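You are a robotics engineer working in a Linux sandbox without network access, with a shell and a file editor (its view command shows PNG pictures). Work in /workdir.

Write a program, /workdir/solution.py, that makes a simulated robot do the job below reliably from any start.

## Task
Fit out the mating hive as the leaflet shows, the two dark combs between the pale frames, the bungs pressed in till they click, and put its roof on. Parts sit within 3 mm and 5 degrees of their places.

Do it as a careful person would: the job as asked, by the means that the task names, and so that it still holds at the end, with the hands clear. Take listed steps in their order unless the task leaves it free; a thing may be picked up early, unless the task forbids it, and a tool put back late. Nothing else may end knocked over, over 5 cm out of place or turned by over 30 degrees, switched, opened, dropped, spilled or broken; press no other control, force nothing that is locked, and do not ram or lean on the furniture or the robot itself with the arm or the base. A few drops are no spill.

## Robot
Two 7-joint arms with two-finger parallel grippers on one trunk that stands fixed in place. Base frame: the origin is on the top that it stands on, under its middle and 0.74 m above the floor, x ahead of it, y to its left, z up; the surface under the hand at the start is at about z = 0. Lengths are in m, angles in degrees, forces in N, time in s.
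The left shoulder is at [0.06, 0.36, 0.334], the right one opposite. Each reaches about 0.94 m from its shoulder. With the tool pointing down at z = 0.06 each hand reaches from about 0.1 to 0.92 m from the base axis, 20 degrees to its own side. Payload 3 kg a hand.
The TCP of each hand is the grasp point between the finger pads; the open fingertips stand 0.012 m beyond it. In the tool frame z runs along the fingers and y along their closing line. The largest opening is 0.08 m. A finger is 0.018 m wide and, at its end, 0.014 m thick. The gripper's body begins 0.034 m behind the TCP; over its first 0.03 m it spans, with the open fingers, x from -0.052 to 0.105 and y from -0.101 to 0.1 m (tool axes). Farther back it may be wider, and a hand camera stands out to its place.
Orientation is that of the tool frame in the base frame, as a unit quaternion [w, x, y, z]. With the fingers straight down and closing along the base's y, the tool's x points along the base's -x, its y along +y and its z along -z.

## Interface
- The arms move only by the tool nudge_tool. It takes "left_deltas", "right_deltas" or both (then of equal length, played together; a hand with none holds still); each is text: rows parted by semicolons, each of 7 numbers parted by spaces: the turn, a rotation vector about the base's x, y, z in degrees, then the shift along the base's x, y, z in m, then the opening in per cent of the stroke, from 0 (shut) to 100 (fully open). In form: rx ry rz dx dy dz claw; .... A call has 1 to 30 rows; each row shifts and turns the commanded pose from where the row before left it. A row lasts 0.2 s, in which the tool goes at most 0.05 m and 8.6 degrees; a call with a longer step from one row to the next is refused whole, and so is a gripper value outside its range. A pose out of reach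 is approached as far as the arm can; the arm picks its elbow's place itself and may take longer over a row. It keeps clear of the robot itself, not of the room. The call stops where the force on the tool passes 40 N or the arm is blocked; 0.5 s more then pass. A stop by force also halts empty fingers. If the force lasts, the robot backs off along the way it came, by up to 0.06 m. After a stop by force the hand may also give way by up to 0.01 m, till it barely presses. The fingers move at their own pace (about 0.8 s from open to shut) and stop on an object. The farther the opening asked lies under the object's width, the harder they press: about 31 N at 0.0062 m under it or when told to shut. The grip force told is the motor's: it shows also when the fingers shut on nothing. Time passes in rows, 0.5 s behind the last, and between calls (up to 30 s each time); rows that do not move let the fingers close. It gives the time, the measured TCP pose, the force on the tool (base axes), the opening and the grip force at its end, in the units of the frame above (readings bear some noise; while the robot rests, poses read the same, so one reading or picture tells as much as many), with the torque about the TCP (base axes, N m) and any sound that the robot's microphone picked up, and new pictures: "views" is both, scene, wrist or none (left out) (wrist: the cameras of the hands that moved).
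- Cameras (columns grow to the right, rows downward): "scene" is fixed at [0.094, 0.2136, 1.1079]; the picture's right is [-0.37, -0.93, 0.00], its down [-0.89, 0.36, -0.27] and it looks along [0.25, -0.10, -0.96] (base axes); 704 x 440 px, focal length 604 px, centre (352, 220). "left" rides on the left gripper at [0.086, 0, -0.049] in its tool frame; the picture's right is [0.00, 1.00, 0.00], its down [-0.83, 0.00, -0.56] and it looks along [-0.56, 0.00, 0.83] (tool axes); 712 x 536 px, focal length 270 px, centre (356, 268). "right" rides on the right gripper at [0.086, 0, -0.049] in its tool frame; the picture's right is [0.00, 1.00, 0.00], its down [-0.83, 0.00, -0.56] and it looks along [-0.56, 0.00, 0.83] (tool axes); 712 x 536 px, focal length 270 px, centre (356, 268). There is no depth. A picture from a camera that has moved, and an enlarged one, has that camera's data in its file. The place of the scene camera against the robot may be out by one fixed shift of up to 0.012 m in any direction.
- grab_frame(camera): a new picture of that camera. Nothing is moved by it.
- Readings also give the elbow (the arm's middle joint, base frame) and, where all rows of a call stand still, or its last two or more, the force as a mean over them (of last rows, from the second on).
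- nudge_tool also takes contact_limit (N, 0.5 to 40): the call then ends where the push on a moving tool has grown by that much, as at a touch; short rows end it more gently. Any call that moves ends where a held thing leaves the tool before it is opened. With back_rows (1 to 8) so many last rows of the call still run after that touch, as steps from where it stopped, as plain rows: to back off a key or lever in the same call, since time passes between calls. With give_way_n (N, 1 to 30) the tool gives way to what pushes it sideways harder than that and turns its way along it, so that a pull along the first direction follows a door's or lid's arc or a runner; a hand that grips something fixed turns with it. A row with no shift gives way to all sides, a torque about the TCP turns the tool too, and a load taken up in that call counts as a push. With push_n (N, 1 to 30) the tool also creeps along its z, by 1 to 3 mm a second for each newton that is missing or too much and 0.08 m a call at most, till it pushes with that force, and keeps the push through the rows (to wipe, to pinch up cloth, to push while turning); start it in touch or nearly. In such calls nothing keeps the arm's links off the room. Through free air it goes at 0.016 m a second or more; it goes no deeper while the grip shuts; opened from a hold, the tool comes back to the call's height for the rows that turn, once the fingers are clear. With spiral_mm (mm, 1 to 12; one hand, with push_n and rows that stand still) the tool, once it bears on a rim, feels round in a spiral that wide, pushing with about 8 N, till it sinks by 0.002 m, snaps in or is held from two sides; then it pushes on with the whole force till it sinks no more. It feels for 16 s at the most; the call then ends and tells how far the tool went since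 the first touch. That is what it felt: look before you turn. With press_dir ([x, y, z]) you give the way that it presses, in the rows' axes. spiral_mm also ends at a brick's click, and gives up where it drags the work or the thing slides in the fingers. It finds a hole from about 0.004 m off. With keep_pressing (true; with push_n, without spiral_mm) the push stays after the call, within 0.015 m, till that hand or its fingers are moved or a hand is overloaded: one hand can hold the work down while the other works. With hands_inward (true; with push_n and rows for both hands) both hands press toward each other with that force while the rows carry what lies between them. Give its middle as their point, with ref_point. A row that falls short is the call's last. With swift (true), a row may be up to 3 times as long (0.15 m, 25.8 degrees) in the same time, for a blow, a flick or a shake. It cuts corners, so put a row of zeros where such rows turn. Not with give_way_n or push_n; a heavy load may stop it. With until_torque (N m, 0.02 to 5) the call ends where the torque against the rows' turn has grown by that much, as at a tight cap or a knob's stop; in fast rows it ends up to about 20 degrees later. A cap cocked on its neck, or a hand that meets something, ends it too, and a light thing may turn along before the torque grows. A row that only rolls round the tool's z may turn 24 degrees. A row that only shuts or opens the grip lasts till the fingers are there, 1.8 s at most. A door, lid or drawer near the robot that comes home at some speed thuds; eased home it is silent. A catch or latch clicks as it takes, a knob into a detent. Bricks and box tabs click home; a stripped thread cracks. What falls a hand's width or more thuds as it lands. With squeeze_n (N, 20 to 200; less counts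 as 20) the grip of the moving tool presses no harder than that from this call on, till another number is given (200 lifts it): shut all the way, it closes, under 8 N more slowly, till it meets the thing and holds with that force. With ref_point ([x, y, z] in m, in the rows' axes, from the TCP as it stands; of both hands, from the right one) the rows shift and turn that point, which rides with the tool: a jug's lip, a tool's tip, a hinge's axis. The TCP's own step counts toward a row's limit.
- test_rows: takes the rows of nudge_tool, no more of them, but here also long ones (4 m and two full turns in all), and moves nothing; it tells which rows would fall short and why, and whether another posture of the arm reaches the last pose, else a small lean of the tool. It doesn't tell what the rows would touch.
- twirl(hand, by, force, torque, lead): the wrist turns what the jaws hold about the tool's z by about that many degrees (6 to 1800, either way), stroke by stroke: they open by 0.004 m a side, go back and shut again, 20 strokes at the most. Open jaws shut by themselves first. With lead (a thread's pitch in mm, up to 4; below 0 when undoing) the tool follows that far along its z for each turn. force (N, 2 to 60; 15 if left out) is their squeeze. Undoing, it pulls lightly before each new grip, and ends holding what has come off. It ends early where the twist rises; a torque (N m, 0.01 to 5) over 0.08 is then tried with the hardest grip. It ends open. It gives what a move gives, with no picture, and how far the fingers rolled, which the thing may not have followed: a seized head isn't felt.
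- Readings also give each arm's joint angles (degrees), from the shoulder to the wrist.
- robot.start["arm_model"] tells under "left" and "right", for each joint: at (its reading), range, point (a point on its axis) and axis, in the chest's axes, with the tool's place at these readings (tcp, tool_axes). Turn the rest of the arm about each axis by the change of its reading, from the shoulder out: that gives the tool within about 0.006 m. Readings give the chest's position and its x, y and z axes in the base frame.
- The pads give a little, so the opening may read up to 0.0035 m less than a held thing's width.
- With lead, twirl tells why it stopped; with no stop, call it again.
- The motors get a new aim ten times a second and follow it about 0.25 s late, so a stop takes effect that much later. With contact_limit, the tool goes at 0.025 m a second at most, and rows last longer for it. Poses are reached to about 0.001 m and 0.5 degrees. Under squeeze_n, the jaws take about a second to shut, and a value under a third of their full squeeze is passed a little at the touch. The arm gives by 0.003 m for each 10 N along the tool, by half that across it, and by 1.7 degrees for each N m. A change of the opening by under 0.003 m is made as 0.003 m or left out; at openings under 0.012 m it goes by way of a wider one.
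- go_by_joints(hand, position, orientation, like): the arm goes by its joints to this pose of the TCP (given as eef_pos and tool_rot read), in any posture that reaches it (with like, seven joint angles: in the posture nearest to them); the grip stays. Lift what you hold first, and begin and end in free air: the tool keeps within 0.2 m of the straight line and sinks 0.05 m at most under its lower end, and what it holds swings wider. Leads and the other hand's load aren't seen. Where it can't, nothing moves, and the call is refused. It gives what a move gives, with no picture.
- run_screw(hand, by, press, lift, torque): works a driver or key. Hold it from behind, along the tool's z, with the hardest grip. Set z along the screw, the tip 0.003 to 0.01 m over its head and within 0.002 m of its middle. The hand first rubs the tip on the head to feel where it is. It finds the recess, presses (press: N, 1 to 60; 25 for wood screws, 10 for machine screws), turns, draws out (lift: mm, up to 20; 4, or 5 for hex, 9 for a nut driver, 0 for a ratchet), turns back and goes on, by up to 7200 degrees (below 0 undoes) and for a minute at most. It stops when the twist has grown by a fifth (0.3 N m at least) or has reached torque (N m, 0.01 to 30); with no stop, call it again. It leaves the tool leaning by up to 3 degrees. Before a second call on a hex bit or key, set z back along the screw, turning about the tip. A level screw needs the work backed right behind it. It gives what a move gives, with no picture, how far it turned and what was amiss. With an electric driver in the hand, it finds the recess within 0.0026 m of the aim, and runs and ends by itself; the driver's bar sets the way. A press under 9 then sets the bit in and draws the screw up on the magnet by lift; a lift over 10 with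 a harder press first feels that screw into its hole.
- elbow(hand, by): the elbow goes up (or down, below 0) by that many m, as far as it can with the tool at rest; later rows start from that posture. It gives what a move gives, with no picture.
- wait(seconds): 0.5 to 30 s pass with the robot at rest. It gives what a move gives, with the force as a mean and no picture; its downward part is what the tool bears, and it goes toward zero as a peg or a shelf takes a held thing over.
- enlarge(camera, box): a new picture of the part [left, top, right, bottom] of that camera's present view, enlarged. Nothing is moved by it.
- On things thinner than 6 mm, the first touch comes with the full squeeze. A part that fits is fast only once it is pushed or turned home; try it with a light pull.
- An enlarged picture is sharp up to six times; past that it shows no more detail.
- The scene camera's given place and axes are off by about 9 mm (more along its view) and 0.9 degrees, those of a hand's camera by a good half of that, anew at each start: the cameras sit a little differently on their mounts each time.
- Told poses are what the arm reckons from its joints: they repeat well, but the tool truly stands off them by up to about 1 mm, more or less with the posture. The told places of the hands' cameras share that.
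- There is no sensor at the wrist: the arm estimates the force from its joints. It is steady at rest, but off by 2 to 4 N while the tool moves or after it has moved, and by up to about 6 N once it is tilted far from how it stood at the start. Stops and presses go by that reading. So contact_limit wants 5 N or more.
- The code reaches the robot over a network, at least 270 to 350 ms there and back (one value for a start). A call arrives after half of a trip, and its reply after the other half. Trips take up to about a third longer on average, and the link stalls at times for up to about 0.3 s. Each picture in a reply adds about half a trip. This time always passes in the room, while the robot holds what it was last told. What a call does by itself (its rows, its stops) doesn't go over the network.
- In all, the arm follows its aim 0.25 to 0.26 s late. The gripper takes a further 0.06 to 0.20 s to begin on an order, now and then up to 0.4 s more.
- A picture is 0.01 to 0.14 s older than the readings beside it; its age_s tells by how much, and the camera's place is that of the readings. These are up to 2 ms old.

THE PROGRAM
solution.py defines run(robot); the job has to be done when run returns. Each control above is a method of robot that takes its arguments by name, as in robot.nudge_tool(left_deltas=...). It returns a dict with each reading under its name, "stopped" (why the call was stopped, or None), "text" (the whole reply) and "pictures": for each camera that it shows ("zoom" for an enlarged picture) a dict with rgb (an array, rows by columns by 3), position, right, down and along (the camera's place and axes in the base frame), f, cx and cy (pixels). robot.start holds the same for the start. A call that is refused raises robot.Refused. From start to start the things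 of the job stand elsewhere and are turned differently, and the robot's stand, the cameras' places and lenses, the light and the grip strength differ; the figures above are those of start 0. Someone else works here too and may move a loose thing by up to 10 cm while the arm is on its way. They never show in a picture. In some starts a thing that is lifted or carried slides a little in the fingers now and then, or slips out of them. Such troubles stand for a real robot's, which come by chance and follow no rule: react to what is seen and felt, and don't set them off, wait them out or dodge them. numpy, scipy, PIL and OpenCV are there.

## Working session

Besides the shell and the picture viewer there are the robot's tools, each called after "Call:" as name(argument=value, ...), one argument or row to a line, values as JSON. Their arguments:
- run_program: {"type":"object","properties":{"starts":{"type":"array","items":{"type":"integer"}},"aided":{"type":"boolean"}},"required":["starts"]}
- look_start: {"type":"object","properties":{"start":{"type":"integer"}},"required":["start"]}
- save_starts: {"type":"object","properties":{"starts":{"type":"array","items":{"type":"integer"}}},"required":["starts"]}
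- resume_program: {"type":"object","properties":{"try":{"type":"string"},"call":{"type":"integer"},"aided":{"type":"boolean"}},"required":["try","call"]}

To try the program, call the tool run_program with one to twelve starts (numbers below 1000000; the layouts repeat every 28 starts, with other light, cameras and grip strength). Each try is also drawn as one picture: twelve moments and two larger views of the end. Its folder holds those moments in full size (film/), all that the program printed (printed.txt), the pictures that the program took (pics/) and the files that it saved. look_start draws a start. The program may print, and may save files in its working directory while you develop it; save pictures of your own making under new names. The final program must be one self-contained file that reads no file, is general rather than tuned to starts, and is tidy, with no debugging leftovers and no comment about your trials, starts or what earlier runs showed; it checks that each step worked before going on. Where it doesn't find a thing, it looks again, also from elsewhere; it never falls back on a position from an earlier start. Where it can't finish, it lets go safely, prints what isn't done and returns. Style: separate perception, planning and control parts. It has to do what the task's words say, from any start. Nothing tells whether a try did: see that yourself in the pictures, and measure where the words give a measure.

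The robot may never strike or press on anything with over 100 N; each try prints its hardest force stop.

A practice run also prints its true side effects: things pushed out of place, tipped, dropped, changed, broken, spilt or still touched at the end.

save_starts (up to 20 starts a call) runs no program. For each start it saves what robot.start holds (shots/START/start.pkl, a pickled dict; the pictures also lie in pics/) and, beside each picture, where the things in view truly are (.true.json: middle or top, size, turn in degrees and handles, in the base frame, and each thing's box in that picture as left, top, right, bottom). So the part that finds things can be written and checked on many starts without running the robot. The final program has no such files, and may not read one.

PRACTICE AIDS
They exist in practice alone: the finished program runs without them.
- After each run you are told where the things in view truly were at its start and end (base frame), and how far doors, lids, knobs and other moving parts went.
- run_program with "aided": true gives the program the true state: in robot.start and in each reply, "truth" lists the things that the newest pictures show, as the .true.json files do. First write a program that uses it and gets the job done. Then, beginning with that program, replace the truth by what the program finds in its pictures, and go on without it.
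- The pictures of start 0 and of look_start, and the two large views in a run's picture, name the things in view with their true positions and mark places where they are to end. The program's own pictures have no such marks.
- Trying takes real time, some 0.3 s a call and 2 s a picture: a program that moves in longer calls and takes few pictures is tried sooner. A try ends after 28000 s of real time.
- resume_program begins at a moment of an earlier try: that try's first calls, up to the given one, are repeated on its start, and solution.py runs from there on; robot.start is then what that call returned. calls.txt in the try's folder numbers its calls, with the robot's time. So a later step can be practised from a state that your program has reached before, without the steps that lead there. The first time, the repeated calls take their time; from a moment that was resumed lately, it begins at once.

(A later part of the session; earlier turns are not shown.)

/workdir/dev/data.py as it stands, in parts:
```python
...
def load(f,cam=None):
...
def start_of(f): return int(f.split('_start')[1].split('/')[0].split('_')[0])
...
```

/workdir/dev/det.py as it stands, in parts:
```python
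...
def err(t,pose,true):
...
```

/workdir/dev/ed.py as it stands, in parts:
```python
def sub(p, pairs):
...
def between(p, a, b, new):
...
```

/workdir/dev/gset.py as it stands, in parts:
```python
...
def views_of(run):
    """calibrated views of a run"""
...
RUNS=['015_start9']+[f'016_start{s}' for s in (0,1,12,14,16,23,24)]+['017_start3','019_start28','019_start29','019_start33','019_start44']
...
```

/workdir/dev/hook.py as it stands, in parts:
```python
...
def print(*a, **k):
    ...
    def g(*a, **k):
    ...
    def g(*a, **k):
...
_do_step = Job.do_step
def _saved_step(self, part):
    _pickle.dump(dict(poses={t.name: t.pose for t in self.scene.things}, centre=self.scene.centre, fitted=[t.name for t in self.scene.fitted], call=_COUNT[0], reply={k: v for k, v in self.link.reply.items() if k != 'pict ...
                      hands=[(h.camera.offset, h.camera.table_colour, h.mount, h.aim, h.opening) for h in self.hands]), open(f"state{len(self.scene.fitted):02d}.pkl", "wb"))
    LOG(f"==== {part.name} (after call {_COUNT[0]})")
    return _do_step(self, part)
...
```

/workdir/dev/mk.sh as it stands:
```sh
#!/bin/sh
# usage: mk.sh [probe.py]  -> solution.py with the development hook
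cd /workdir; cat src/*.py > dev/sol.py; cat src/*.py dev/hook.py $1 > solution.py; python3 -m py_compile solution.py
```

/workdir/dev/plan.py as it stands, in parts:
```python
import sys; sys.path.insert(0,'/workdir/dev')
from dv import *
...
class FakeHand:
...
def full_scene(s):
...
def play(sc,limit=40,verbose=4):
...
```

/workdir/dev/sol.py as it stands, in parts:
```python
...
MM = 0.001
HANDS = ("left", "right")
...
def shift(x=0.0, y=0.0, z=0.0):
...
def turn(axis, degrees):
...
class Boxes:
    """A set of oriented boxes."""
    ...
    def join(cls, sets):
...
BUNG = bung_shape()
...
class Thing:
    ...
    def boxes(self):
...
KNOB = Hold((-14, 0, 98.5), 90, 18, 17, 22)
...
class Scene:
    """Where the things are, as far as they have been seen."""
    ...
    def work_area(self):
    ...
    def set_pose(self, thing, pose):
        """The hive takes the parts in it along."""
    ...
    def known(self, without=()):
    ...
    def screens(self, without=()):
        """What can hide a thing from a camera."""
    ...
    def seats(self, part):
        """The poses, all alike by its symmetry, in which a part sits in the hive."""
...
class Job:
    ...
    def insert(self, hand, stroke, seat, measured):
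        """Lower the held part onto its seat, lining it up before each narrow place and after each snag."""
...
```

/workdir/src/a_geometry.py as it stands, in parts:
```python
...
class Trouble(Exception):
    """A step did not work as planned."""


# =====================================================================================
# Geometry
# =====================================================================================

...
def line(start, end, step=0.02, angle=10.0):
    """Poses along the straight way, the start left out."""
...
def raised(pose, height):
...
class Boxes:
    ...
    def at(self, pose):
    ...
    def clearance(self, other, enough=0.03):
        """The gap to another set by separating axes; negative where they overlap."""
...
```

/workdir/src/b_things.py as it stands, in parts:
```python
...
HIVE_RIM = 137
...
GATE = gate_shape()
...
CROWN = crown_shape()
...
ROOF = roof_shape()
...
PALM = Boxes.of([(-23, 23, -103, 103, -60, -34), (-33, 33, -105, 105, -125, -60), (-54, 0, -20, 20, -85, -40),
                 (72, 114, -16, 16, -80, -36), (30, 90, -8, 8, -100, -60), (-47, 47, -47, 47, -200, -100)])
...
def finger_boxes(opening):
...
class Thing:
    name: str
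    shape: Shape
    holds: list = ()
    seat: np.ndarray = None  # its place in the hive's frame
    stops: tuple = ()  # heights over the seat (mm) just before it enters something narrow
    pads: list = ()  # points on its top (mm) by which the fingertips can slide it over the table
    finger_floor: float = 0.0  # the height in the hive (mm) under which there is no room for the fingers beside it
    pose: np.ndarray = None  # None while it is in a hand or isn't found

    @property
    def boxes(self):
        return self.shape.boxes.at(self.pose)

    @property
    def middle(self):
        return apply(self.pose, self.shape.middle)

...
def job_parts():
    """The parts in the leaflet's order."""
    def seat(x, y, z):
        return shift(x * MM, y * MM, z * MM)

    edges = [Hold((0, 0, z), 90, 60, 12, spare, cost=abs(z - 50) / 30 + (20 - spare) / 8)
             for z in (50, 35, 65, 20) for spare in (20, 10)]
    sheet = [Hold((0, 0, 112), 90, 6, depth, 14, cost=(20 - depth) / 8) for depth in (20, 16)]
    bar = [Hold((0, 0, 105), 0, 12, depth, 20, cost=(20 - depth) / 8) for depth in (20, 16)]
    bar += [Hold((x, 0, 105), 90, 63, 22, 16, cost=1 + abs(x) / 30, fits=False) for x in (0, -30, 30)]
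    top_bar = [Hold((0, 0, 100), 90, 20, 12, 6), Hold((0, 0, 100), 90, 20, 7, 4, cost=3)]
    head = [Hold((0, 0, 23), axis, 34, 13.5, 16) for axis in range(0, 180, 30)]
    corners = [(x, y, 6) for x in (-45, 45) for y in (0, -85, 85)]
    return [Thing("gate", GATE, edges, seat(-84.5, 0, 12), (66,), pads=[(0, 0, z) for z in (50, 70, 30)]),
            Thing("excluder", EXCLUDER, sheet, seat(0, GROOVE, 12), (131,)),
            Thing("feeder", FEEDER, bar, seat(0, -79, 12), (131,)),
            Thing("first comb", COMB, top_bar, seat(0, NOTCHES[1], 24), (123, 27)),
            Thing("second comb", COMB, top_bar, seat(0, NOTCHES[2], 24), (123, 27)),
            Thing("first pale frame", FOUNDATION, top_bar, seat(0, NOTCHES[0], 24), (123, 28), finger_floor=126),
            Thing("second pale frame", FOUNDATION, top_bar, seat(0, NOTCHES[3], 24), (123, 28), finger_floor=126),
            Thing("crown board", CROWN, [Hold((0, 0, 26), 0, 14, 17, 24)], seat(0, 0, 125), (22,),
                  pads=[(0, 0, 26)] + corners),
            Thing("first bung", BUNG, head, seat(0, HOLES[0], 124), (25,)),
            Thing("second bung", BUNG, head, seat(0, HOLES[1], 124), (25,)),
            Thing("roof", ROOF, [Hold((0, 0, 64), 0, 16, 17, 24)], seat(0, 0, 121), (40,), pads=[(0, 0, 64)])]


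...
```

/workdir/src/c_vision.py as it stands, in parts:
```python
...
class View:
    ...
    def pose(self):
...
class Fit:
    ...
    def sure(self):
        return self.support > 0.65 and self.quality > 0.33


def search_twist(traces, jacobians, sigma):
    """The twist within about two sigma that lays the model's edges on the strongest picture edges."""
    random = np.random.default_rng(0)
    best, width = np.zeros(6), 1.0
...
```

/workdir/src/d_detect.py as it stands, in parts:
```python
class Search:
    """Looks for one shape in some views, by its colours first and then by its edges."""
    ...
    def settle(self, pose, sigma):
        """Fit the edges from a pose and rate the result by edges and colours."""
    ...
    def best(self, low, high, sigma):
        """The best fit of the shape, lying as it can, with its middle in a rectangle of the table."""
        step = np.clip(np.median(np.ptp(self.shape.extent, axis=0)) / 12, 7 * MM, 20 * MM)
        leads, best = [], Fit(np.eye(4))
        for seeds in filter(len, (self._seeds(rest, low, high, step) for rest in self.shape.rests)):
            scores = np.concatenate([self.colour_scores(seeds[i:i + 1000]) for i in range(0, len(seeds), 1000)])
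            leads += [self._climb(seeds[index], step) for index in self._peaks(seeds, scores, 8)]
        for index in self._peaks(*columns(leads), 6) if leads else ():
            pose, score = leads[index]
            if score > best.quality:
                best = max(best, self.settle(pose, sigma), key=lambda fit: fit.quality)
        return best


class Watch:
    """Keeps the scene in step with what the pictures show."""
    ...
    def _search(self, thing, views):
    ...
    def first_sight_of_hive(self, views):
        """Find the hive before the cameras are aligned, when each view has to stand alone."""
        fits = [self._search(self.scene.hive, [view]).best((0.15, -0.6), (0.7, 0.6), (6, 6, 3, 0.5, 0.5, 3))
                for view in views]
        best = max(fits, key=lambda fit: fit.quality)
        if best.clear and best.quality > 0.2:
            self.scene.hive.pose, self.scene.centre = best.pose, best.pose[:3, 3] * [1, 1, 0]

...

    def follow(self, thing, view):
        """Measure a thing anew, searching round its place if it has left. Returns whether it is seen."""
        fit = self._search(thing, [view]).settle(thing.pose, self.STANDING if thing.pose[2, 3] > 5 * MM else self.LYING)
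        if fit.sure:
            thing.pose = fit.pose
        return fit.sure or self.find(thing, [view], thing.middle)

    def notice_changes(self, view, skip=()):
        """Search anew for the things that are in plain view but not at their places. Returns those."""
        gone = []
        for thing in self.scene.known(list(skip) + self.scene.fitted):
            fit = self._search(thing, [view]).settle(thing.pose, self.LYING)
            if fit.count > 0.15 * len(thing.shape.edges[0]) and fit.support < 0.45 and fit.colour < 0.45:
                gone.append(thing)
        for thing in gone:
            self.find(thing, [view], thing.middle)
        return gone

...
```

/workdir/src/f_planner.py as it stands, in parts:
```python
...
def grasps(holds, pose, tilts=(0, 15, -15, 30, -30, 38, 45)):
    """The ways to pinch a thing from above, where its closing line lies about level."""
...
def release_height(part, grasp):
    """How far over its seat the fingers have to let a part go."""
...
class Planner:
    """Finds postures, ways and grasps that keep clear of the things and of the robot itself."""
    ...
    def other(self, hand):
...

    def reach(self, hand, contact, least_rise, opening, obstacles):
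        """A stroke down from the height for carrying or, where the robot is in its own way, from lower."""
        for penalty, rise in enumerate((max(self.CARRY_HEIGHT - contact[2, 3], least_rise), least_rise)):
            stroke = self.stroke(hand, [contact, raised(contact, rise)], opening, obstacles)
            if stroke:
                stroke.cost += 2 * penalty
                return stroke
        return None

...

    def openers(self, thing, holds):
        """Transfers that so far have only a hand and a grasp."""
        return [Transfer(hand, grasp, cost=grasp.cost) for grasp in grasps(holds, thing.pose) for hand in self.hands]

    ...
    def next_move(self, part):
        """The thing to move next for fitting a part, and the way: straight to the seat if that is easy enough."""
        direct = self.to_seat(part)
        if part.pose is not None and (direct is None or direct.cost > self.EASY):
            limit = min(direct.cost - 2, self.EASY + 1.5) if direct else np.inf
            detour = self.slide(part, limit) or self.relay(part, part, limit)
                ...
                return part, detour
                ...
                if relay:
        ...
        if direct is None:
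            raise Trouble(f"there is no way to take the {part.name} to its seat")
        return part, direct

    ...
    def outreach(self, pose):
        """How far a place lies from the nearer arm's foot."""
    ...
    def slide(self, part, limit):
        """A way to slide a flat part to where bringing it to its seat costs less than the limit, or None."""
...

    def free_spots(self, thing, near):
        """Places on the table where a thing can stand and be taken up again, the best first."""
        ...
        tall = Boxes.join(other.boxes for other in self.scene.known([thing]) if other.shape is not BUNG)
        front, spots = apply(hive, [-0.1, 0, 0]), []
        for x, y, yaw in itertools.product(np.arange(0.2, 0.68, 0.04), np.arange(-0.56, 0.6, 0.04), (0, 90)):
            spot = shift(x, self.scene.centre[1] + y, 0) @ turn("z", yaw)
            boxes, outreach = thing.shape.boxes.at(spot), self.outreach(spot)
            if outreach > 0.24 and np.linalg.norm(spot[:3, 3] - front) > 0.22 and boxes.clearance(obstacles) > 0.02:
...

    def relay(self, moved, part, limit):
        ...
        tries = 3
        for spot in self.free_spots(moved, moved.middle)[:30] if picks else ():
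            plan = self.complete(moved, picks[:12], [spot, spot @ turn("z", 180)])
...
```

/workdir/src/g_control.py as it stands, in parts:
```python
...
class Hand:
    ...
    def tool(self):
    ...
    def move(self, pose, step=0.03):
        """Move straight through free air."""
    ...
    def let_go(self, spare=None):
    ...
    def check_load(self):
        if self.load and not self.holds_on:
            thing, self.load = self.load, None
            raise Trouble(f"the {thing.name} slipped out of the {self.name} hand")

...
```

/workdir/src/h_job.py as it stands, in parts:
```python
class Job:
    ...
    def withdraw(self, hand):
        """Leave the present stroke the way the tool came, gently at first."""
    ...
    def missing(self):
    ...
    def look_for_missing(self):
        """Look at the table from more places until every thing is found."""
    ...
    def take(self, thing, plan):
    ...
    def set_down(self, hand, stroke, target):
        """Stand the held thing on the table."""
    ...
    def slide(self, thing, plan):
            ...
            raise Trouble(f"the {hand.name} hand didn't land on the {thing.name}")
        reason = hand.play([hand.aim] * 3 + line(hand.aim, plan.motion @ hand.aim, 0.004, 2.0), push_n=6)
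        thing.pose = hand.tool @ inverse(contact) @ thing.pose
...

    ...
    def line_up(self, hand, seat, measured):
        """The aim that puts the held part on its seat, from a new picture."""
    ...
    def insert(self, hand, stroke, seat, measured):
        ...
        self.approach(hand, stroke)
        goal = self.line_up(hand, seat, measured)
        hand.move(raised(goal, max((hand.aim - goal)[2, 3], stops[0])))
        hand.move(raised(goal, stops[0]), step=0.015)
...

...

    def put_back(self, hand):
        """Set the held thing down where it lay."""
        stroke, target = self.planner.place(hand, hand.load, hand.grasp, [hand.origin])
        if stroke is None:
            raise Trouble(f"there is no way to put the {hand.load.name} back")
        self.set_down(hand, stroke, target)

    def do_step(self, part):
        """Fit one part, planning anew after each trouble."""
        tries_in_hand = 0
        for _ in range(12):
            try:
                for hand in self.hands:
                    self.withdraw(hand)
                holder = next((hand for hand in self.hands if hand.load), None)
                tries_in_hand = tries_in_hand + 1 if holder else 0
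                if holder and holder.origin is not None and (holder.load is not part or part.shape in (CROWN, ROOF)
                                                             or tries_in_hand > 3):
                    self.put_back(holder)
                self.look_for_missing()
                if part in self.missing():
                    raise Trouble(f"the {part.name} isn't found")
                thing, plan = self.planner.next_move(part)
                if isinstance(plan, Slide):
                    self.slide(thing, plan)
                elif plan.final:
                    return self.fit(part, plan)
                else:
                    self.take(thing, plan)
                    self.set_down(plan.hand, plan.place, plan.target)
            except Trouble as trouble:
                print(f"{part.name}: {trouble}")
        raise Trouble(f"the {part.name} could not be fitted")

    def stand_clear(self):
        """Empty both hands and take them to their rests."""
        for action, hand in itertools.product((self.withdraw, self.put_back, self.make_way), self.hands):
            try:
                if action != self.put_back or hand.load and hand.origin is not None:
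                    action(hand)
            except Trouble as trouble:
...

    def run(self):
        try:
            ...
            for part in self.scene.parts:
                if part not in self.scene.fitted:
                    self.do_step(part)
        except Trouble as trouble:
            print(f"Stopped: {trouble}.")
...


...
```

```bash
cd /workdir/dev; cat > /tmp/e.py <<'E'
import sys; sys.path.insert(0,'/workdir/dev')
from ed import *
sub('src/c_vision.py',[
('''        return self.support > 0.65 and self.quality > 0.33
''','''        return self.support > 0.65 and self.quality > 0.33

    def rank(self):
        """Of rival poses for one shape, the one that explains more edges is the better."""
        return self.sure, (self.support - 0.5) * self.count * self.colour
''')])
sub('src/d_detect.py',[
('''            if score > best.quality:
                best = max(best, self.settle(pose, sigma), key=lambda fit: fit.quality)
''','''            for wider in (1, 2.5) if score > 0.7 * best.colour * best.sure else ():
                fit = self.settle(pose, np.array(sigma) * [wider, wider, 1, 1, 1, wider])
                best = max(best, fit, key=Fit.rank)
                if fit.support > 0.8 or best.support > 0.8:
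                    break
'''),
('''        best = max(fits, key=lambda fit: fit.quality)
        if best.clear''','''        best = max(fits, key=lambda fit: fit.quality)
        if best.clear'''),
])
between('src/d_detect.py','    def follow(self, thing, view):','    def notice_changes(','''    def follow(self, thing, view):
        """Measure a thing anew, searching round its place if it may have left. Returns whether it is seen."""
        search, middle = self._search(thing, [view]), thing.middle[:2]
        fit = search.settle(thing.pose, self.STANDING if thing.pose[2, 3] > 5 * MM else self.LYING)
        if not fit.sure or fit.support < 0.8:
            rival = search.best(middle - 0.14, middle + 0.14, self.LYING)
            fit = max(fit, rival, key=Fit.rank) if thing.shape.one_of_a_kind or not fit.sure else fit
        self.scene.set_pose(thing, fit.pose if fit.sure else None)
        return fit.sure

''')
E
cat ed.py; sed -i 's/ if thing.shape.one_of_a_kind or not fit.sure else fit//' /tmp/e.py; python3 /tmp/e.py && sh build.sh && (OMP_NUM_THREADS=1 python3 gtest.py "[sol.COLOURS['metal']]" v &
cat > det2.py <<'E'
from gset import *
from det import err
def one(run):
    vs=views_of(run); nb=[v for v in vs if int(re.findall(r'v(\d+)',v.f)[-1])<=22][:10]
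    true=full_scene(start_of(vs[0].f)%28)
    if start_of(vs[0].f)%28==16: true.gate.pose=shift(.469,-.018,.012)@turn('z',-13+90)@turn('y',90)@shift(.01,0,-.05)
    sc=Scene(); sc.hive.pose=true.hive.pose; sc.centre=true.centre*[1,1,0]; out=[]; t0=time.time()
    for t in sc.things[1:]:
        fit=Search(t.shape,nb,sc.screens()).best(*sc.work_area(),Watch.LYING)
        d,a=err(t,fit.pose,true); bad=np.linalg.norm(d)>(5 if t.name=="leaflet" else 3) or abs(a)>2 or not fit.sure
        out.append(f"{t.name.split()[-1][:4]} {fit.support*100:.0f} {fit.colour*100:.0f}"+(f" BAD {d.round()} {a:.0f}" if bad else ''))
        if fit.sure: t.pose=fit.pose
    print(run[-7:],f'{time.time()-t0:.0f}s','|'.join(out),flush=True)
for run in sys.argv[1:] or RUNS: one(run)
E
OMP_NUM_THREADS=1 python3 det2.py; wait)
```

```text
def sub(p, pairs):
    p='/workdir/'+p; s=open(p).read()
    for a,b in pairs:
        assert s.count(a)==1, (p,a,s.count(a))
        s=s.replace(a,b)
    open(p,'w').write(s)
def between(p, a, b, new):
    p='/workdir/'+p; s=open(p).read()
    assert s.count(a)==1,(a,s.count(a)); i=s.index(a); j=len(s) if b is None else s.index(b,i+1)
    open(p,'w').write(s[:i]+new+s[j:])
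_start9 24s leaf 75 70|roof 94 86|excl 90 83|comb 82 77|comb 81 78|fram 78 74|fram 76 77|rack 90 85|boar 95 93|feed 94 69|bung 92 97|bung 97 95|gate 92 86
((0.14, 0.17, 0.1), (0.03, 0.045, 0.45), (0.24, 0.0, -0.3), (0.045, 0.085, 0.2)) follow sure 103 / 103 find right 103 wrong 0
_start0 21s leaf 81 70|roof 93 85|excl 87 84|comb 87 80|comb 83 70|fram 79 74|fram 85 79|rack 91 84|boar 96 93|feed 95 75|bung 96 92|bung 96 96|gate 92 82
_start1 23s leaf 80 85|roof 90 87|excl 86 83|comb 85 74|comb 84 63|fram 73 71|fram 80 74|rack 91 86|boar 95 92|feed 95 61|bung 96 84|bung 94 88|gate 100 91
start12 29s leaf 81 83|roof 92 86|excl 86 82|comb 85 81|comb 82 72|fram 82 71|fram 84 78|rack 90 85|boar 96 93|feed 93 60|bung 94 97|bung 97 97|gate 93 89
start14 28s leaf 83 79|roof 96 86|excl 85 82|comb 81 75|comb 81 69|fram 82 68|fram 81 79|rack 81 65|boar 95 93|feed 92 81|bung 93 94|bung 93 84|gate 90 88
start16 26s leaf 80 76|roof 90 89|excl 85 83|comb 93 78|comb 88 73|fram 82 65|fram 81 82|rack 90 82|boar 97 91|feed 91 91|bung 96 92|bung 92 93|gate 87 84
start23 26s leaf 82 87|roof 96 85|excl 83 82|comb 88 78|comb 85 71|fram 78 63|fram 89 75|rack 88 83|boar 93 93|feed 95 86|bung 94 97|bung 93 90|gate 94 87
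start24 26s leaf 78 75|roof 92 83|excl 83 81|comb 83 79|comb 82 68|fram 81 60|fram 86 81|rack 88 86|boar 96 94|feed 95 69|bung 94 93|bung 98 88|gate 89 78
_start3 27s leaf 76 80|roof 92 83|excl 88 81|comb 84 78|comb 83 75|fram 82 71|fram 84 75|rack 89 81|boar 96 94|feed 96 90|bung 94 96|bung 93 97|gate 88 92
start28 23s leaf 76 71|roof 89 84|excl 87 83|comb 86 76|comb 83 68|fram 73 80|fram 78 85|rack 87 85|boar 94 91|feed 93 76|bung 96 89|bung 95 96|gate 91 78
start29 25s leaf 85 86|roof 93 88|excl 84 81|comb 86 75|comb 81 60|fram 77 63|fram 83 81|rack 92 89|boar 93 92|feed 95 63|bung 98 80|bung 98 66|gate 99 92
start33 28s leaf 76 75|roof 95 86|excl 83 81|comb 85 80|comb 90 63|fram 91 70|fram 90 82|rack 93 81|boar 98 94|feed 95 90|bung 96 96|bung 97 94|gate 95 91
start44 26s leaf 79 76|roof 93 90|excl 86 82|comb 92 82|comb 93 74|fram 86 70|fram 84 86|rack 93 83|boar 98 91|feed 97 90|bung 98 94|bung 98 87|gate 93 84
```

```bash
cd /workdir/dev; cat > /tmp/e.py <<'E'
import sys; sys.path.insert(0,'/workdir/dev')
from ed import *
sub('src/a_geometry.py',[('''    """A step did not work as planned."""
''','''    """A step did not work as planned."""


class DeadEnd(Trouble):
    """There is no way on from the scene as it has been seen."""
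''')])
sub('src/b_things.py',[
('''    pose: np.ndarray = None  # None while it is in a hand or isn't found
''','''    standoff: float = 0.0  # how far (mm) it keeps off the hive's front wall down to its first stop
    pose: np.ndarray = None  # None while it is in a hand or isn't found
'''),
('''Thing("gate", GATE, edges, seat(-84.5, 0, 12), (66,), pads=[(0, 0, z) for z in (50, 70, 30)]),''',
 '''Thing("gate", GATE, edges, seat(-84.2, 0, 12), (66,), pads=[(0, 0, z) for z in (50, 70, 30)], standoff=7),'''),
])
between('src/f_planner.py','    def reach(self, hand, contact,','    def openers(','''    def reach(self, hand, way, least_rise, opening, obstacles):
        """A stroke that ends in a way, from the height for carrying or, where the robot is in its own way, lower."""
        for penalty, rise in enumerate((max(self.CARRY_HEIGHT - way[-1][2, 3], least_rise), least_rise)):
            stroke = self.stroke(hand, way + [raised(way[-1], rise)], opening, obstacles)
            if stroke:
                stroke.cost += 2 * penalty
                return stroke
        return None

    def pick(self, hand, thing, grasp):
        contact = thing.pose @ grasp.tool
        if (finger_boxes((grasp.hold.width + 2) * MM).at(contact).clearance(thing.boxes) < 0
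                or PALM.at(contact).clearance(thing.boxes) < 3 * MM):
            return None
        return self.reach(hand, [contact], 0.12, grasp.opening, self.scene.obstacles([thing]))

    def place(self, hand, thing, grasp, targets):
        """The best stroke that sets a held thing down at one of the targets, and that target."""
        obstacles, options = self.scene.obstacles([thing]), []
        for target in targets:
            way = [raised(target @ grasp.tool, release_height(thing, grasp))]
            rise = max((HIVE_RIM + 20) * MM - target[2, 3], 0.08)
            if thing.standoff and target[2, 2] > 0.9:
                over = raised(way[0], thing.stops[0] * MM)
                way, rise = way + [over, shift(*-thing.standoff * MM * target[:3, 0]) @ over], 0.01
            stroke = self.reach(hand, way, rise, (grasp.hold.width + 1) * MM, obstacles)
            options += [(stroke, target)] if stroke else []
        return min(options, key=lambda option: option[0].cost, default=(None, None))

''')
sub('src/f_planner.py',[('''            raise Trouble(f"there is no way to take the {part.name} to its seat")''','''            raise DeadEnd(f"there is no way to take the {part.name} to its seat")''')])
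sub('src/g_control.py',[('''            thing, self.load = self.load, None
            raise''','''            thing = self.load
            self.let_go()
            raise''')])
sub('src/h_job.py',[
('''        reason = hand.play([hand.aim] * 3 + line(hand.aim, plan.motion @ hand.aim, 0.004, 2.0), push_n=6)''',
 '''        way = [hand.aim] * 3 + line(hand.aim, plan.motion @ hand.aim, 0.004, 2.0)
        reason = hand.play(way, push_n=10 if thing.shape is ROOF else 6)'''),
('''        goal = self.line_up(hand, seat, measured)
        hand.move(raised(goal, max(''','''        goal = shift(*-part.standoff * MM * seat[:3, 0]) @ self.line_up(hand, seat, measured)
        hand.move(raised(goal, max('''),
])
between('src/h_job.py','    def put_back(self, hand):','    def run(self):','''    def put_back(self, hand):
        """Set the held thing down where it lay; the gate, once it hangs by its knob, is laid on a free spot."""
        spots = [hand.origin]
        if hand.origin is None:
            spots = [spot @ turn("z", yaw) @ shift(-0.04, 0, 2 * MM) @ turn("y", 60) for yaw in (0, 180)
                     for spot in self.planner.free_spots(self.scene.crown, hand.tool[:3, 3])[:10]]
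        stroke, target = self.planner.place(hand, hand.load, hand.grasp, spots)
        if stroke is None:
            raise DeadEnd(f"there is no way to put the {hand.load.name} back")
        self.set_down(hand, stroke, target)

    def advance(self, part, keep_hold):
        """Make the next move toward fitting a part."""
        for hand in self.hands:
            self.withdraw(hand)
        for hand in self.hands:
            if hand.load and (hand.load is not part or part.shape in (CROWN, ROOF) or not keep_hold):
                self.put_back(hand)
        self.look_for_missing()
        if part in self.missing():
            raise DeadEnd(f"the {part.name} isn't found")
        thing, plan = self.planner.next_move(part)
        if isinstance(plan, Slide):
            self.slide(thing, plan)
        elif plan.final:
            self.fit(part, plan)
        else:
            self.take(thing, plan)
            self.set_down(plan.hand, plan.place, plan.target)

    def do_step(self, part):
        """Fit one part, planning anew after each trouble and looking for the part anew after a dead end."""
        tries_in_hand = dead_ends = 0
        for _ in range(14):
            if part in self.scene.fitted or dead_ends == 3:
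                break
            tries_in_hand = tries_in_hand + 1 if any(hand.load for hand in self.hands) else 0
            try:
                self.advance(part, keep_hold=tries_in_hand <= 3)
            except DeadEnd as trouble:
                print(f"{part.name}: {trouble}")
                part.pose, tries_in_hand, dead_ends = None, 3, dead_ends + 1
            except Trouble as trouble:
                print(f"{part.name}: {trouble}")
        if part not in self.scene.fitted:
            raise Trouble(f"the {part.name} could not be fitted")

    def stand_clear(self):
        """Empty both hands and take them to their rests."""
        for action, hand in itertools.product((self.withdraw, self.put_back, self.make_way), self.hands):
            try:
                if action != self.put_back or hand.load:
                    action(hand)
            except Trouble as trouble:
                print(f"{hand.name} hand: {trouble}")

''')
sub('src/h_job.py',[('''                if part not in self.scene.fitted:
                    self.do_step(part)
''','''                self.do_step(part)
''')])
sub('dev/hook.py',[('''def _saved_step(self, part):
''','''def _saved_step(self, part):
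    if part in self.scene.fitted: return
''')])
E
python3 /tmp/e.py && sh build.sh && time OMP_NUM_THREADS=1 python3 plan.py | cut -c1-260
```

```text
0 15s gate: relay feeder r 0.9 t0 [ 0.44 -0.46] [7s] | gate: slide gate l 0.9 [-65. -38.] 0 | gate l 1.7 t0 m1.8 | bung l 5.0 t15
1 6s gate l 5.1 t15 m4.8 | feed: relay feeder l 6.0 t38 [0.2  0.68] | feed l 3.1 t15
2 6s gate l 4.5 t15 m3.0
3 6s gate r 3.6 t0 m1.8 | boar r 6.2 t38
4 18s gate: slide gate r 0.9 [-50.   0.] 0 | gate r 2.8 t15 m4.0 | feed: relay feeder l 3.2 t15 [0.4  0.46] | feed l 2.5 t0 | boar r 9.7 t45
5 16s gate r 2.7 t0 m1.8 | feed: relay feeder r 3.2 t15 [ 0.48 -0.5 ] | feed r 5.2 t15 | boar: slide crown board r 6.6 [  95. -165.] 0 | boar r 1.6 t15 | roof: slide roof l 0.7 [15. 26.] 0 | roof l 0.8 t0
6 9s gate: slide gate r 1.1 [-53. -53.] 0 | gate r 2.9 t0 m1.8
7 10s gate r 3.6 t15 m2.4 | feed: relay feeder r 1.8 t15 [ 0.52 -0.24] | feed l 2.5 t0 | boar: slide crown board r 5.3 [ 99. -99.] 0 | boar r 2.3 t15
8 8s gate: slide gate l 0.9 [26. 15.] 0 | gate l 2.8 t15 m4.0 | feed r 4.4 t0 | bung l 4.2 t30 | bung l 6.0 t38
9 21s gate: relay feeder l 1.2 t0 [0.44 0.35] [9s] | gate: slide gate r 1.6 [-53. -53.] 0 | gate r 5.3 t0 m1.8 | boar: relay crown board r 7.3 t45 [ 0.2  -0.69] | boar r 5.0 t38 | roof r 4.9 t38
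10 10s gate: slide gate r 2.2 [26. 97.] 0 | gate r 4.3 t0 m1.8 | boar r 5.1 t38 | roof r 4.9 t38
11 10s gate: slide gate l 4.9 [ 36. 135.] 0 | gate l 2.7 t15 m2.4
12 6s gate r 3.4 t0 m1.8
13 11s gate r 5.3 t0 m1.8 | feed l 4.8 t-15 | boar: slide crown board r 3.1 [  -0. -190.] 0 | boar r 1.6 t15
14 11s gate r 4.9 t0 m1.2 | feed: relay feeder l 1.8 t0 [0.44 0.51] | feed l 1.6 t0 | boar: slide crown board l 10.1 [19. 72.] 0 | boar l 3.7 t0
15 8s gate r 4.8 t0 m1.8 | boar r 5.2 t38 | roof r 4.8 t38
16 18s gate: relay feeder l 0.7 t0 [0.6 0.6] [7s] | gate: slide gate l 2.7 [65. 37.] 0 | gate r 2.4 t0 m2.9 | boar: slide crown board l 1.0 [ 21. -21.] 0 | boar l 0.8 t0 | bung r 4.5 t-15
17 5s gate l 4.9 t15 m3.3
18 10s gate: slide gate r 8.3 [19. 72.] 0 | gate l 4.4 t30 m2.7 | feed: relay feeder r 2.1 t0 [0.52 0.1 ] | feed r 1.6 t0
19 5s gate r 6.2 t15 m4.5
20 5s gate r 3.4 t0 m1.8
21 8s gate: slide gate l 1.5 [65. 37.] 0 | gate r 2.1 t0 m1.8 | bung r 4.4 t-15
22 15s gate: slide gate r 2.8 [-43.  25.] 0 | gate r 4.0 t0 m1.8 | feed l 4.2 t0 | boar: relay crown board r 7.4 t45 [ 0.2  -0.69] | boar r 5.0 t38 | roof r 4.9 t38
23 8s gate: slide gate r 1.7 [50.  0.] 0 | gate r 2.3 t0 m1.8 | boar r 4.7 t38
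24 8s gate r 3.8 t15 m4.0 | boar r 5.5 t38
25 7s gate: slide gate l 2.1 [-29.   8.] 0 | gate l 3.8 t15 m4.0
26 7s gate r 3.5 t15 m4.0 | boar r 4.2 t38
27 7s gate: slide gate r 3.7 [  0. 100.] 0 | gate r 5.0 t0 m1.2 | boar r 6.0 t45 | roof r 4.9 t38
real	2m16.879s
user	4m30.537s
sys	0m0.145s
```

```bash
cd /workdir/dev; cat > /tmp/e.py <<'E'
import sys; sys.path.insert(0,'/workdir/dev')
from ed import *
between('src/f_planner.py','    def free_spots(self, thing, near):','        front, spots =','''    def free_spots(self, shape, near, without=()):
        """Places on the table where a shape can stand and be taken up again, the best first."""
        obstacles, hive = self.scene.obstacles(without, table=False), self.scene.hive.pose
        tall = Boxes.join(other.boxes for other in self.scene.known(without) if other.shape is not BUNG)
''')
sub('src/f_planner.py',[('boxes, outreach = thing.shape.boxes.at(spot), self.outreach(spot)','boxes, outreach = shape.boxes.at(spot), self.outreach(spot)'),
('self.free_spots(moved, moved.middle)[:30]','self.free_spots(moved.shape, moved.middle, [moved])[:30]')])
sub('src/h_job.py',[('self.planner.free_spots(self.scene.crown, hand.tool[:3, 3])[:10]','self.planner.free_spots(CROWN, hand.tool[:3, 3])[:10]')])
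E
python3 /tmp/e.py && sh mk.sh && OMP_NUM_THREADS=1 python3 plan.py 0 1 | cut -c1-260; cat > /tmp/t.py <<'E'
import sys; sys.path.insert(0,'/workdir/dev')
from plan import *
for s in (0,3,5,9):
    sc=full_scene(s); hands=[FakeHand(h) for h in HANDS]; P=Planner(sc,hands); g=sc.gate; g.pose=None
    knobs=[k for k in grasps([KNOB], sc.seats(g)[0], tilts=(0,)) if k.tool[0,0]<0]
    for h in hands:
        t0=time.time()
        spots=[spot @ turn("z", yaw) @ shift(-0.04, 0, 2 * MM) @ turn("y", 60) for yaw in (0, 180) for spot in P.free_spots(CROWN, sc.hive.middle)[:10]]
        st,t=P.place(h,g,knobs[0],spots); print(s,h.name,len(spots),st and round(st.cost,1),round(time.time()-t0,1))
E
python3 /tmp/t.py
```

```text
0 14s gate: relay feeder r 0.9 t0 [ 0.44 -0.46] [7s] | gate: slide gate l 0.9 [-65. -38.] 0 | gate l 1.7 t0 m1.8 | bung l 5.0 t15
1 6s gate l 5.1 t15 m4.8 | feed: relay feeder l 6.0 t38 [0.2  0.68] | feed l 3.1 t15
0 left 20 0.4 0.3
0 right 20 None 0.2
3 left 20 0.6 0.2
3 right 20 None 0.2
5 left 20 None 0.2
5 right 20 0.5 0.5
9 left 20 0.7 0.2
9 right 20 0.5 0.2
```

Call:
run_program(
  starts=[56,57,59,61,70,72],
)

```text
start 56: the program ran to its end; ended at 662 s after 335 calls; force stops 0; side effects: none; picture: runs/020_start56/film.png
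truly, at the start (base frame, m): foundation frame middle [0.495, 0.434, 0.058], turned -87.0 degrees; comb frame middle [0.499, 0.354, 0.058], turned -87.0 degrees; comb frame middle [0.501, 0.314, 0.058], turned -87.0 degrees; foundation frame middle [0.497, 0.394, 0.058], turned -87.0 degrees; queen excluder middle [0.504, 0.274, 0.064], turned -87.0 degrees; entrance gate middle [0.601, 0.08, 0.004], turned 1.0 degrees; syrup feeder middle [0.507, 0.04, 0.053], turned 175.0 degrees; crown board middle [0.188, -0.143, 0.013], turned 7.0 degrees; hive roof middle [0.524, -0.201, 0.032], turned -91.0 degrees; cork bung middle [0.352, 0.324, 0.012], turned 99.0 degrees; cork bung middle [0.364, 0.47, 0.012], turned -153.0 degrees; leaflet middle [0.734, 0.1, 0.133], turned -90.0 degrees; mating hive middle [0.307, 0.1, 0.069], turned -90.0 degrees; frame rack middle [0.5, 0.334, 0.014], turned -87.0 degrees
truly, at the end (base frame, m): entrance gate middle [0.231, 0.099, 0.062], turned -90.0 degrees; crown board middle [0.326, 0.098, 0.138], turned 90.0 degrees; hive roof middle [0.325, 0.099, 0.153], turned -90.0 degrees; cork bung middle [0.325, 0.173, 0.138], turned 141.0 degrees; cork bung middle [0.326, 0.023, 0.138], turned 176.0 degrees
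The hive is fitted out.

start 57: the program ran to its end; ended at 720 s after 385 calls; force stops 0; side effects: none; picture: runs/020_start57/film.png
truly, at the start (base frame, m): foundation frame middle [0.479, 0.619, 0.058], turned -74.0 degrees; comb frame middle [0.502, 0.542, 0.058], turned -74.0 degrees; comb frame middle [0.513, 0.504, 0.058], turned -74.0 degrees; foundation frame middle [0.49, 0.58, 0.058], turned -74.0 degrees; queen excluder middle [0.524, 0.465, 0.064], turned -74.0 degrees; entrance gate middle [0.509, 0.287, 0.004], turned 102.0 degrees; syrup feeder middle [0.321, 0.399, 0.053], turned -88.0 degrees; crown board middle [0.203, -0.086, 0.013], turned -69.0 degrees; hive roof middle [0.511, -0.089, 0.032], turned -97.0 degrees; cork bung middle [0.279, 0.493, 0.012], turned -20.0 degrees; cork bung middle [0.268, 0.596, 0.012], turned -8.0 degrees; mating hive middle [0.307, 0.2, 0.069], turned -90.0 degrees; frame rack middle [0.507, 0.523, 0.014], turned -74.0 degrees; leaflet middle [0.737, 0.215, 0.133], turned -90.0 degrees
truly, at the end (base frame, m): entrance gate middle [0.23, 0.2, 0.062], turned -90.0 degrees; crown board middle [0.326, 0.2, 0.138], turned -90.0 degrees; hive roof middle [0.325, 0.199, 0.153], turned -90.0 degrees; cork bung middle [0.326, 0.275, 0.138], turned -27.0 degrees; cork bung middle [0.326, 0.125, 0.138], turned -127.0 degrees; frame rack middle [0.507, 0.523, 0.014], turned -74.0 degrees
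gate: the gate is not where it was
gate: the gate is not where it was
first bung: the first bung is not where it was
roof: the roof slipped out of the right hand
The hive is fitted out.

start 59: the program ran to its end; ended at 1303 s after 666 calls; force stops 0; side effects: none; picture: runs/020_start59/film.png
truly, at the start (base frame, m): foundation frame middle [0.479, 0.184, 0.058], turned -86.0 degrees; comb frame middle [0.485, 0.105, 0.058], turned -86.0 degrees; comb frame middle [0.488, 0.065, 0.058], turned -86.0 degrees; foundation frame middle [0.482, 0.145, 0.058], turned -86.0 degrees; queen excluder middle [0.49, 0.025, 0.064], turned -86.0 degrees; entrance gate middle [0.304, 0.25, 0.004], turned 59.0 degrees; syrup feeder middle [0.512, -0.264, 0.053], turned -49.0 degrees; crown board middle [0.195, -0.53, 0.013], turned 5.0 degrees; hive roof middle [0.512, -0.5, 0.032], turned -90.0 degrees; cork bung middle [0.328, 0.034, 0.012], turned -101.0 degrees; cork bung middle [0.322, 0.099, 0.012], turned 82.0 degrees; leaflet middle [0.738, -0.238, 0.133], turned -90.0 degrees; frame rack middle [0.486, 0.085, 0.014], turned -86.0 degrees; mating hive middle [0.308, -0.2, 0.069], turned -90.0 degrees
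truly, at the end (base frame, m): foundation frame middle [0.479, 0.185, 0.058], turned -86.0 degrees; comb frame middle [0.485, 0.105, 0.058], turned -86.0 degrees; comb frame middle [0.487, 0.065, 0.058], turned -86.0 degrees; foundation frame middle [0.482, 0.145, 0.058], turned -86.0 degrees; queen excluder middle [0.328, -0.242, 0.068], turned -90.0 degrees; entrance gate middle [0.232, -0.2, 0.062], turned -90.0 degrees; syrup feeder middle [0.553, -0.176, 0.053], turned -47.0 degrees; crown board middle [0.195, -0.53, 0.013], turned 5.0 degrees; hive roof middle [0.512, -0.5, 0.032], turned -90.0 degrees; cork bung middle [0.328, 0.034, 0.012], turned -101.0 degrees; cork bung middle [0.322, 0.099, 0.012], turned 82.0 degrees
feeder: the feeder doesn't go in
feeder: the feeder doesn't go in
feeder: the feeder doesn't go in
feeder: the feeder doesn't go in
feeder: the feeder doesn't go in
feeder: the feeder doesn't go in
feeder: the feeder doesn't go in
feeder: the feeder doesn't go in
feeder: the feeder is not where it was
feeder: the feeder is not where it was
feeder: the feeder doesn't go in
feeder: the feeder doesn't go in
feeder: the feeder doesn't go in
feeder: the feeder doesn't go in
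Stopped: the feeder could not be fitted.
Not done: feeder, first comb, second comb, first pale frame, second pale frame, crown board, first bung, second bung, roof.

start 61: the program ran to its end; ended at 691 s after 355 calls; force stops 1, the hardest at 40 N; side effects: none; picture: runs/020_start61/film.png
truly, at the start (base frame, m): foundation frame middle [0.466, 0.316, 0.058], turned -101.0 degrees; comb frame middle [0.45, 0.238, 0.058], turned -101.0 degrees; comb frame middle [0.443, 0.198, 0.058], turned -101.0 degrees; foundation frame middle [0.458, 0.277, 0.058], turned -101.0 degrees; queen excluder middle [0.435, 0.159, 0.064], turned -101.0 degrees; entrance gate middle [0.49, -0.002, 0.004], turned -168.0 degrees; syrup feeder middle [0.11, 0.121, 0.053], turned 156.0 degrees; crown board middle [0.232, -0.41, 0.013], turned -108.0 degrees; hive roof middle [0.463, -0.205, 0.032], turned -90.0 degrees; cork bung middle [0.219, 0.235, 0.012], turned 18.0 degrees; cork bung middle [0.282, 0.231, 0.012], turned -95.0 degrees; leaflet middle [0.674, -0.098, 0.133], turned -89.0 degrees; frame rack middle [0.446, 0.218, 0.014], turned -101.0 degrees
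truly, at the end (base frame, m): entrance gate middle [0.18, -0.1, 0.062], turned -90.0 degrees; hive roof middle [0.275, -0.099, 0.153], turned -90.0 degrees; frame rack middle [0.446, 0.218, 0.014], turned -101.0 degrees
first bung: the first bung is not where it was
The hive is fitted out.

start 70: the program ran to its end; ended at 714 s after 301 calls; force stops 0; side effects: none; picture: runs/020_start70/film.png
truly, at the start (base frame, m): foundation frame middle [0.478, 0.343, 0.058], turned -91.0 degrees; comb frame middle [0.476, 0.263, 0.058], turned -91.0 degrees; comb frame middle [0.475, 0.223, 0.058], turned -91.0 degrees; foundation frame middle [0.477, 0.303, 0.058], turned -91.0 degrees; queen excluder middle [0.475, 0.183, 0.064], turned -91.0 degrees; entrance gate middle [0.158, 0.175, 0.004], turned -45.0 degrees; syrup feeder middle [0.45, 0.041, 0.053], turned 100.0 degrees; crown board middle [0.239, -0.385, 0.013], turned -92.0 degrees; hive roof middle [0.444, -0.343, 0.032], turned -86.0 degrees; cork bung middle [0.345, 0.191, 0.012], turned -116.0 degrees; cork bung middle [0.299, 0.34, 0.012], turned 42.0 degrees; leaflet middle [0.676, -0.033, 0.133], turned -88.0 degrees; frame rack middle [0.476, 0.243, 0.014], turned -91.0 degrees; mating hive middle [0.258, -0.05, 0.069], turned -90.0 degrees
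truly, at the end (base frame, m): entrance gate middle [0.18, -0.05, 0.062], turned -90.0 degrees; syrup feeder middle [0.275, -0.128, 0.065], turned 90.0 degrees; crown board middle [0.276, -0.051, 0.138], turned -90.0 degrees; hive roof middle [0.444, -0.343, 0.032], turned -86.0 degrees; cork bung middle [0.345, 0.191, 0.012], turned -116.0 degrees; cork bung middle [0.299, 0.34, 0.012], turned 42.0 degrees; frame rack middle [0.476, 0.243, 0.014], turned -91.0 degrees
gate: the right arm has no clear way
gate: the right arm has no clear way
gate: the right hand was stopped: out of reach
gate: the right hand was stopped: out of reach
first bung: there is no way to take the first bung to its seat
first bung: there is no way to take the first bung to its seat
first bung: there is no way to take the first bung to its seat
Stopped: the first bung could not be fitted.
Not done: first bung, second bung, roof.

start 72: the program ran to its end; ended at 322 s after 158 calls; force stops 0; side effects: none; picture: runs/020_start72/film.png
truly, at the start (base frame, m): foundation frame middle [0.547, 0.427, 0.058], turned -110.0 degrees; comb frame middle [0.52, 0.352, 0.058], turned -110.0 degrees; comb frame middle [0.506, 0.315, 0.058], turned -110.0 degrees; foundation frame middle [0.533, 0.39, 0.058], turned -110.0 degrees; queen excluder middle [0.493, 0.277, 0.064], turned -110.0 degrees; entrance gate middle [0.469, -0.018, 0.012], turned -13.0 degrees; syrup feeder middle [0.548, -0.038, 0.053], turned 170.0 degrees; crown board middle [0.269, -0.227, 0.013], turned 0.0 degrees; hive roof middle [0.511, -0.348, 0.032], turned -90.0 degrees; cork bung middle [0.373, 0.231, 0.012], turned -69.0 degrees; cork bung middle [0.264, 0.353, 0.012], turned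 -93.0 degrees; leaflet middle [0.734, 0.0, 0.133], turned -90.0 degrees; frame rack middle [0.513, 0.333, 0.014], turned -110.0 degrees; mating hive middle [0.308, 0.0, 0.069], turned -90.0 degrees
truly, at the end (base frame, m): foundation frame middle [0.547, 0.427, 0.058], turned -110.0 degrees; comb frame middle [0.52, 0.352, 0.058], turned -110.0 degrees; comb frame middle [0.506, 0.315, 0.058], turned -110.0 degrees; foundation frame middle [0.533, 0.39, 0.058], turned -110.0 degrees; queen excluder middle [0.493, 0.277, 0.064], turned -110.0 degrees; entrance gate middle [0.469, -0.018, 0.012], turned -13.0 degrees; syrup feeder middle [0.6, 0.603, 0.053], turned -90.0 degrees; crown board middle [0.269, -0.227, 0.013], turned 0.0 degrees; hive roof middle [0.511, -0.348, 0.032], turned -90.0 degrees; cork bung middle [0.373, 0.231, 0.012], turned -69.0 degrees; cork bung middle [0.264, 0.353, 0.012], turned -93.0 degrees; frame rack middle [0.513, 0.333, 0.014], turned -110.0 degrees
gate: the gate is not where it was
gate: the gate is not where it was
gate: the gate is not where it was
gate: the gate is not where it was
gate: the gate is not where it was
gate: the gate is not where it was
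gate: the gate is not where it was
gate: the gate is not where it was
gate: the gate is not where it was
gate: the gate is not where it was
gate: the gate is not where it was
gate: the gate is not where it was
gate: the gate is not where it was
Stopped: the gate could not be fitted.
Not done: gate, excluder, feeder, first comb, second comb, first pale frame, second pale frame, crown board, first bung, second bung, roof.
```

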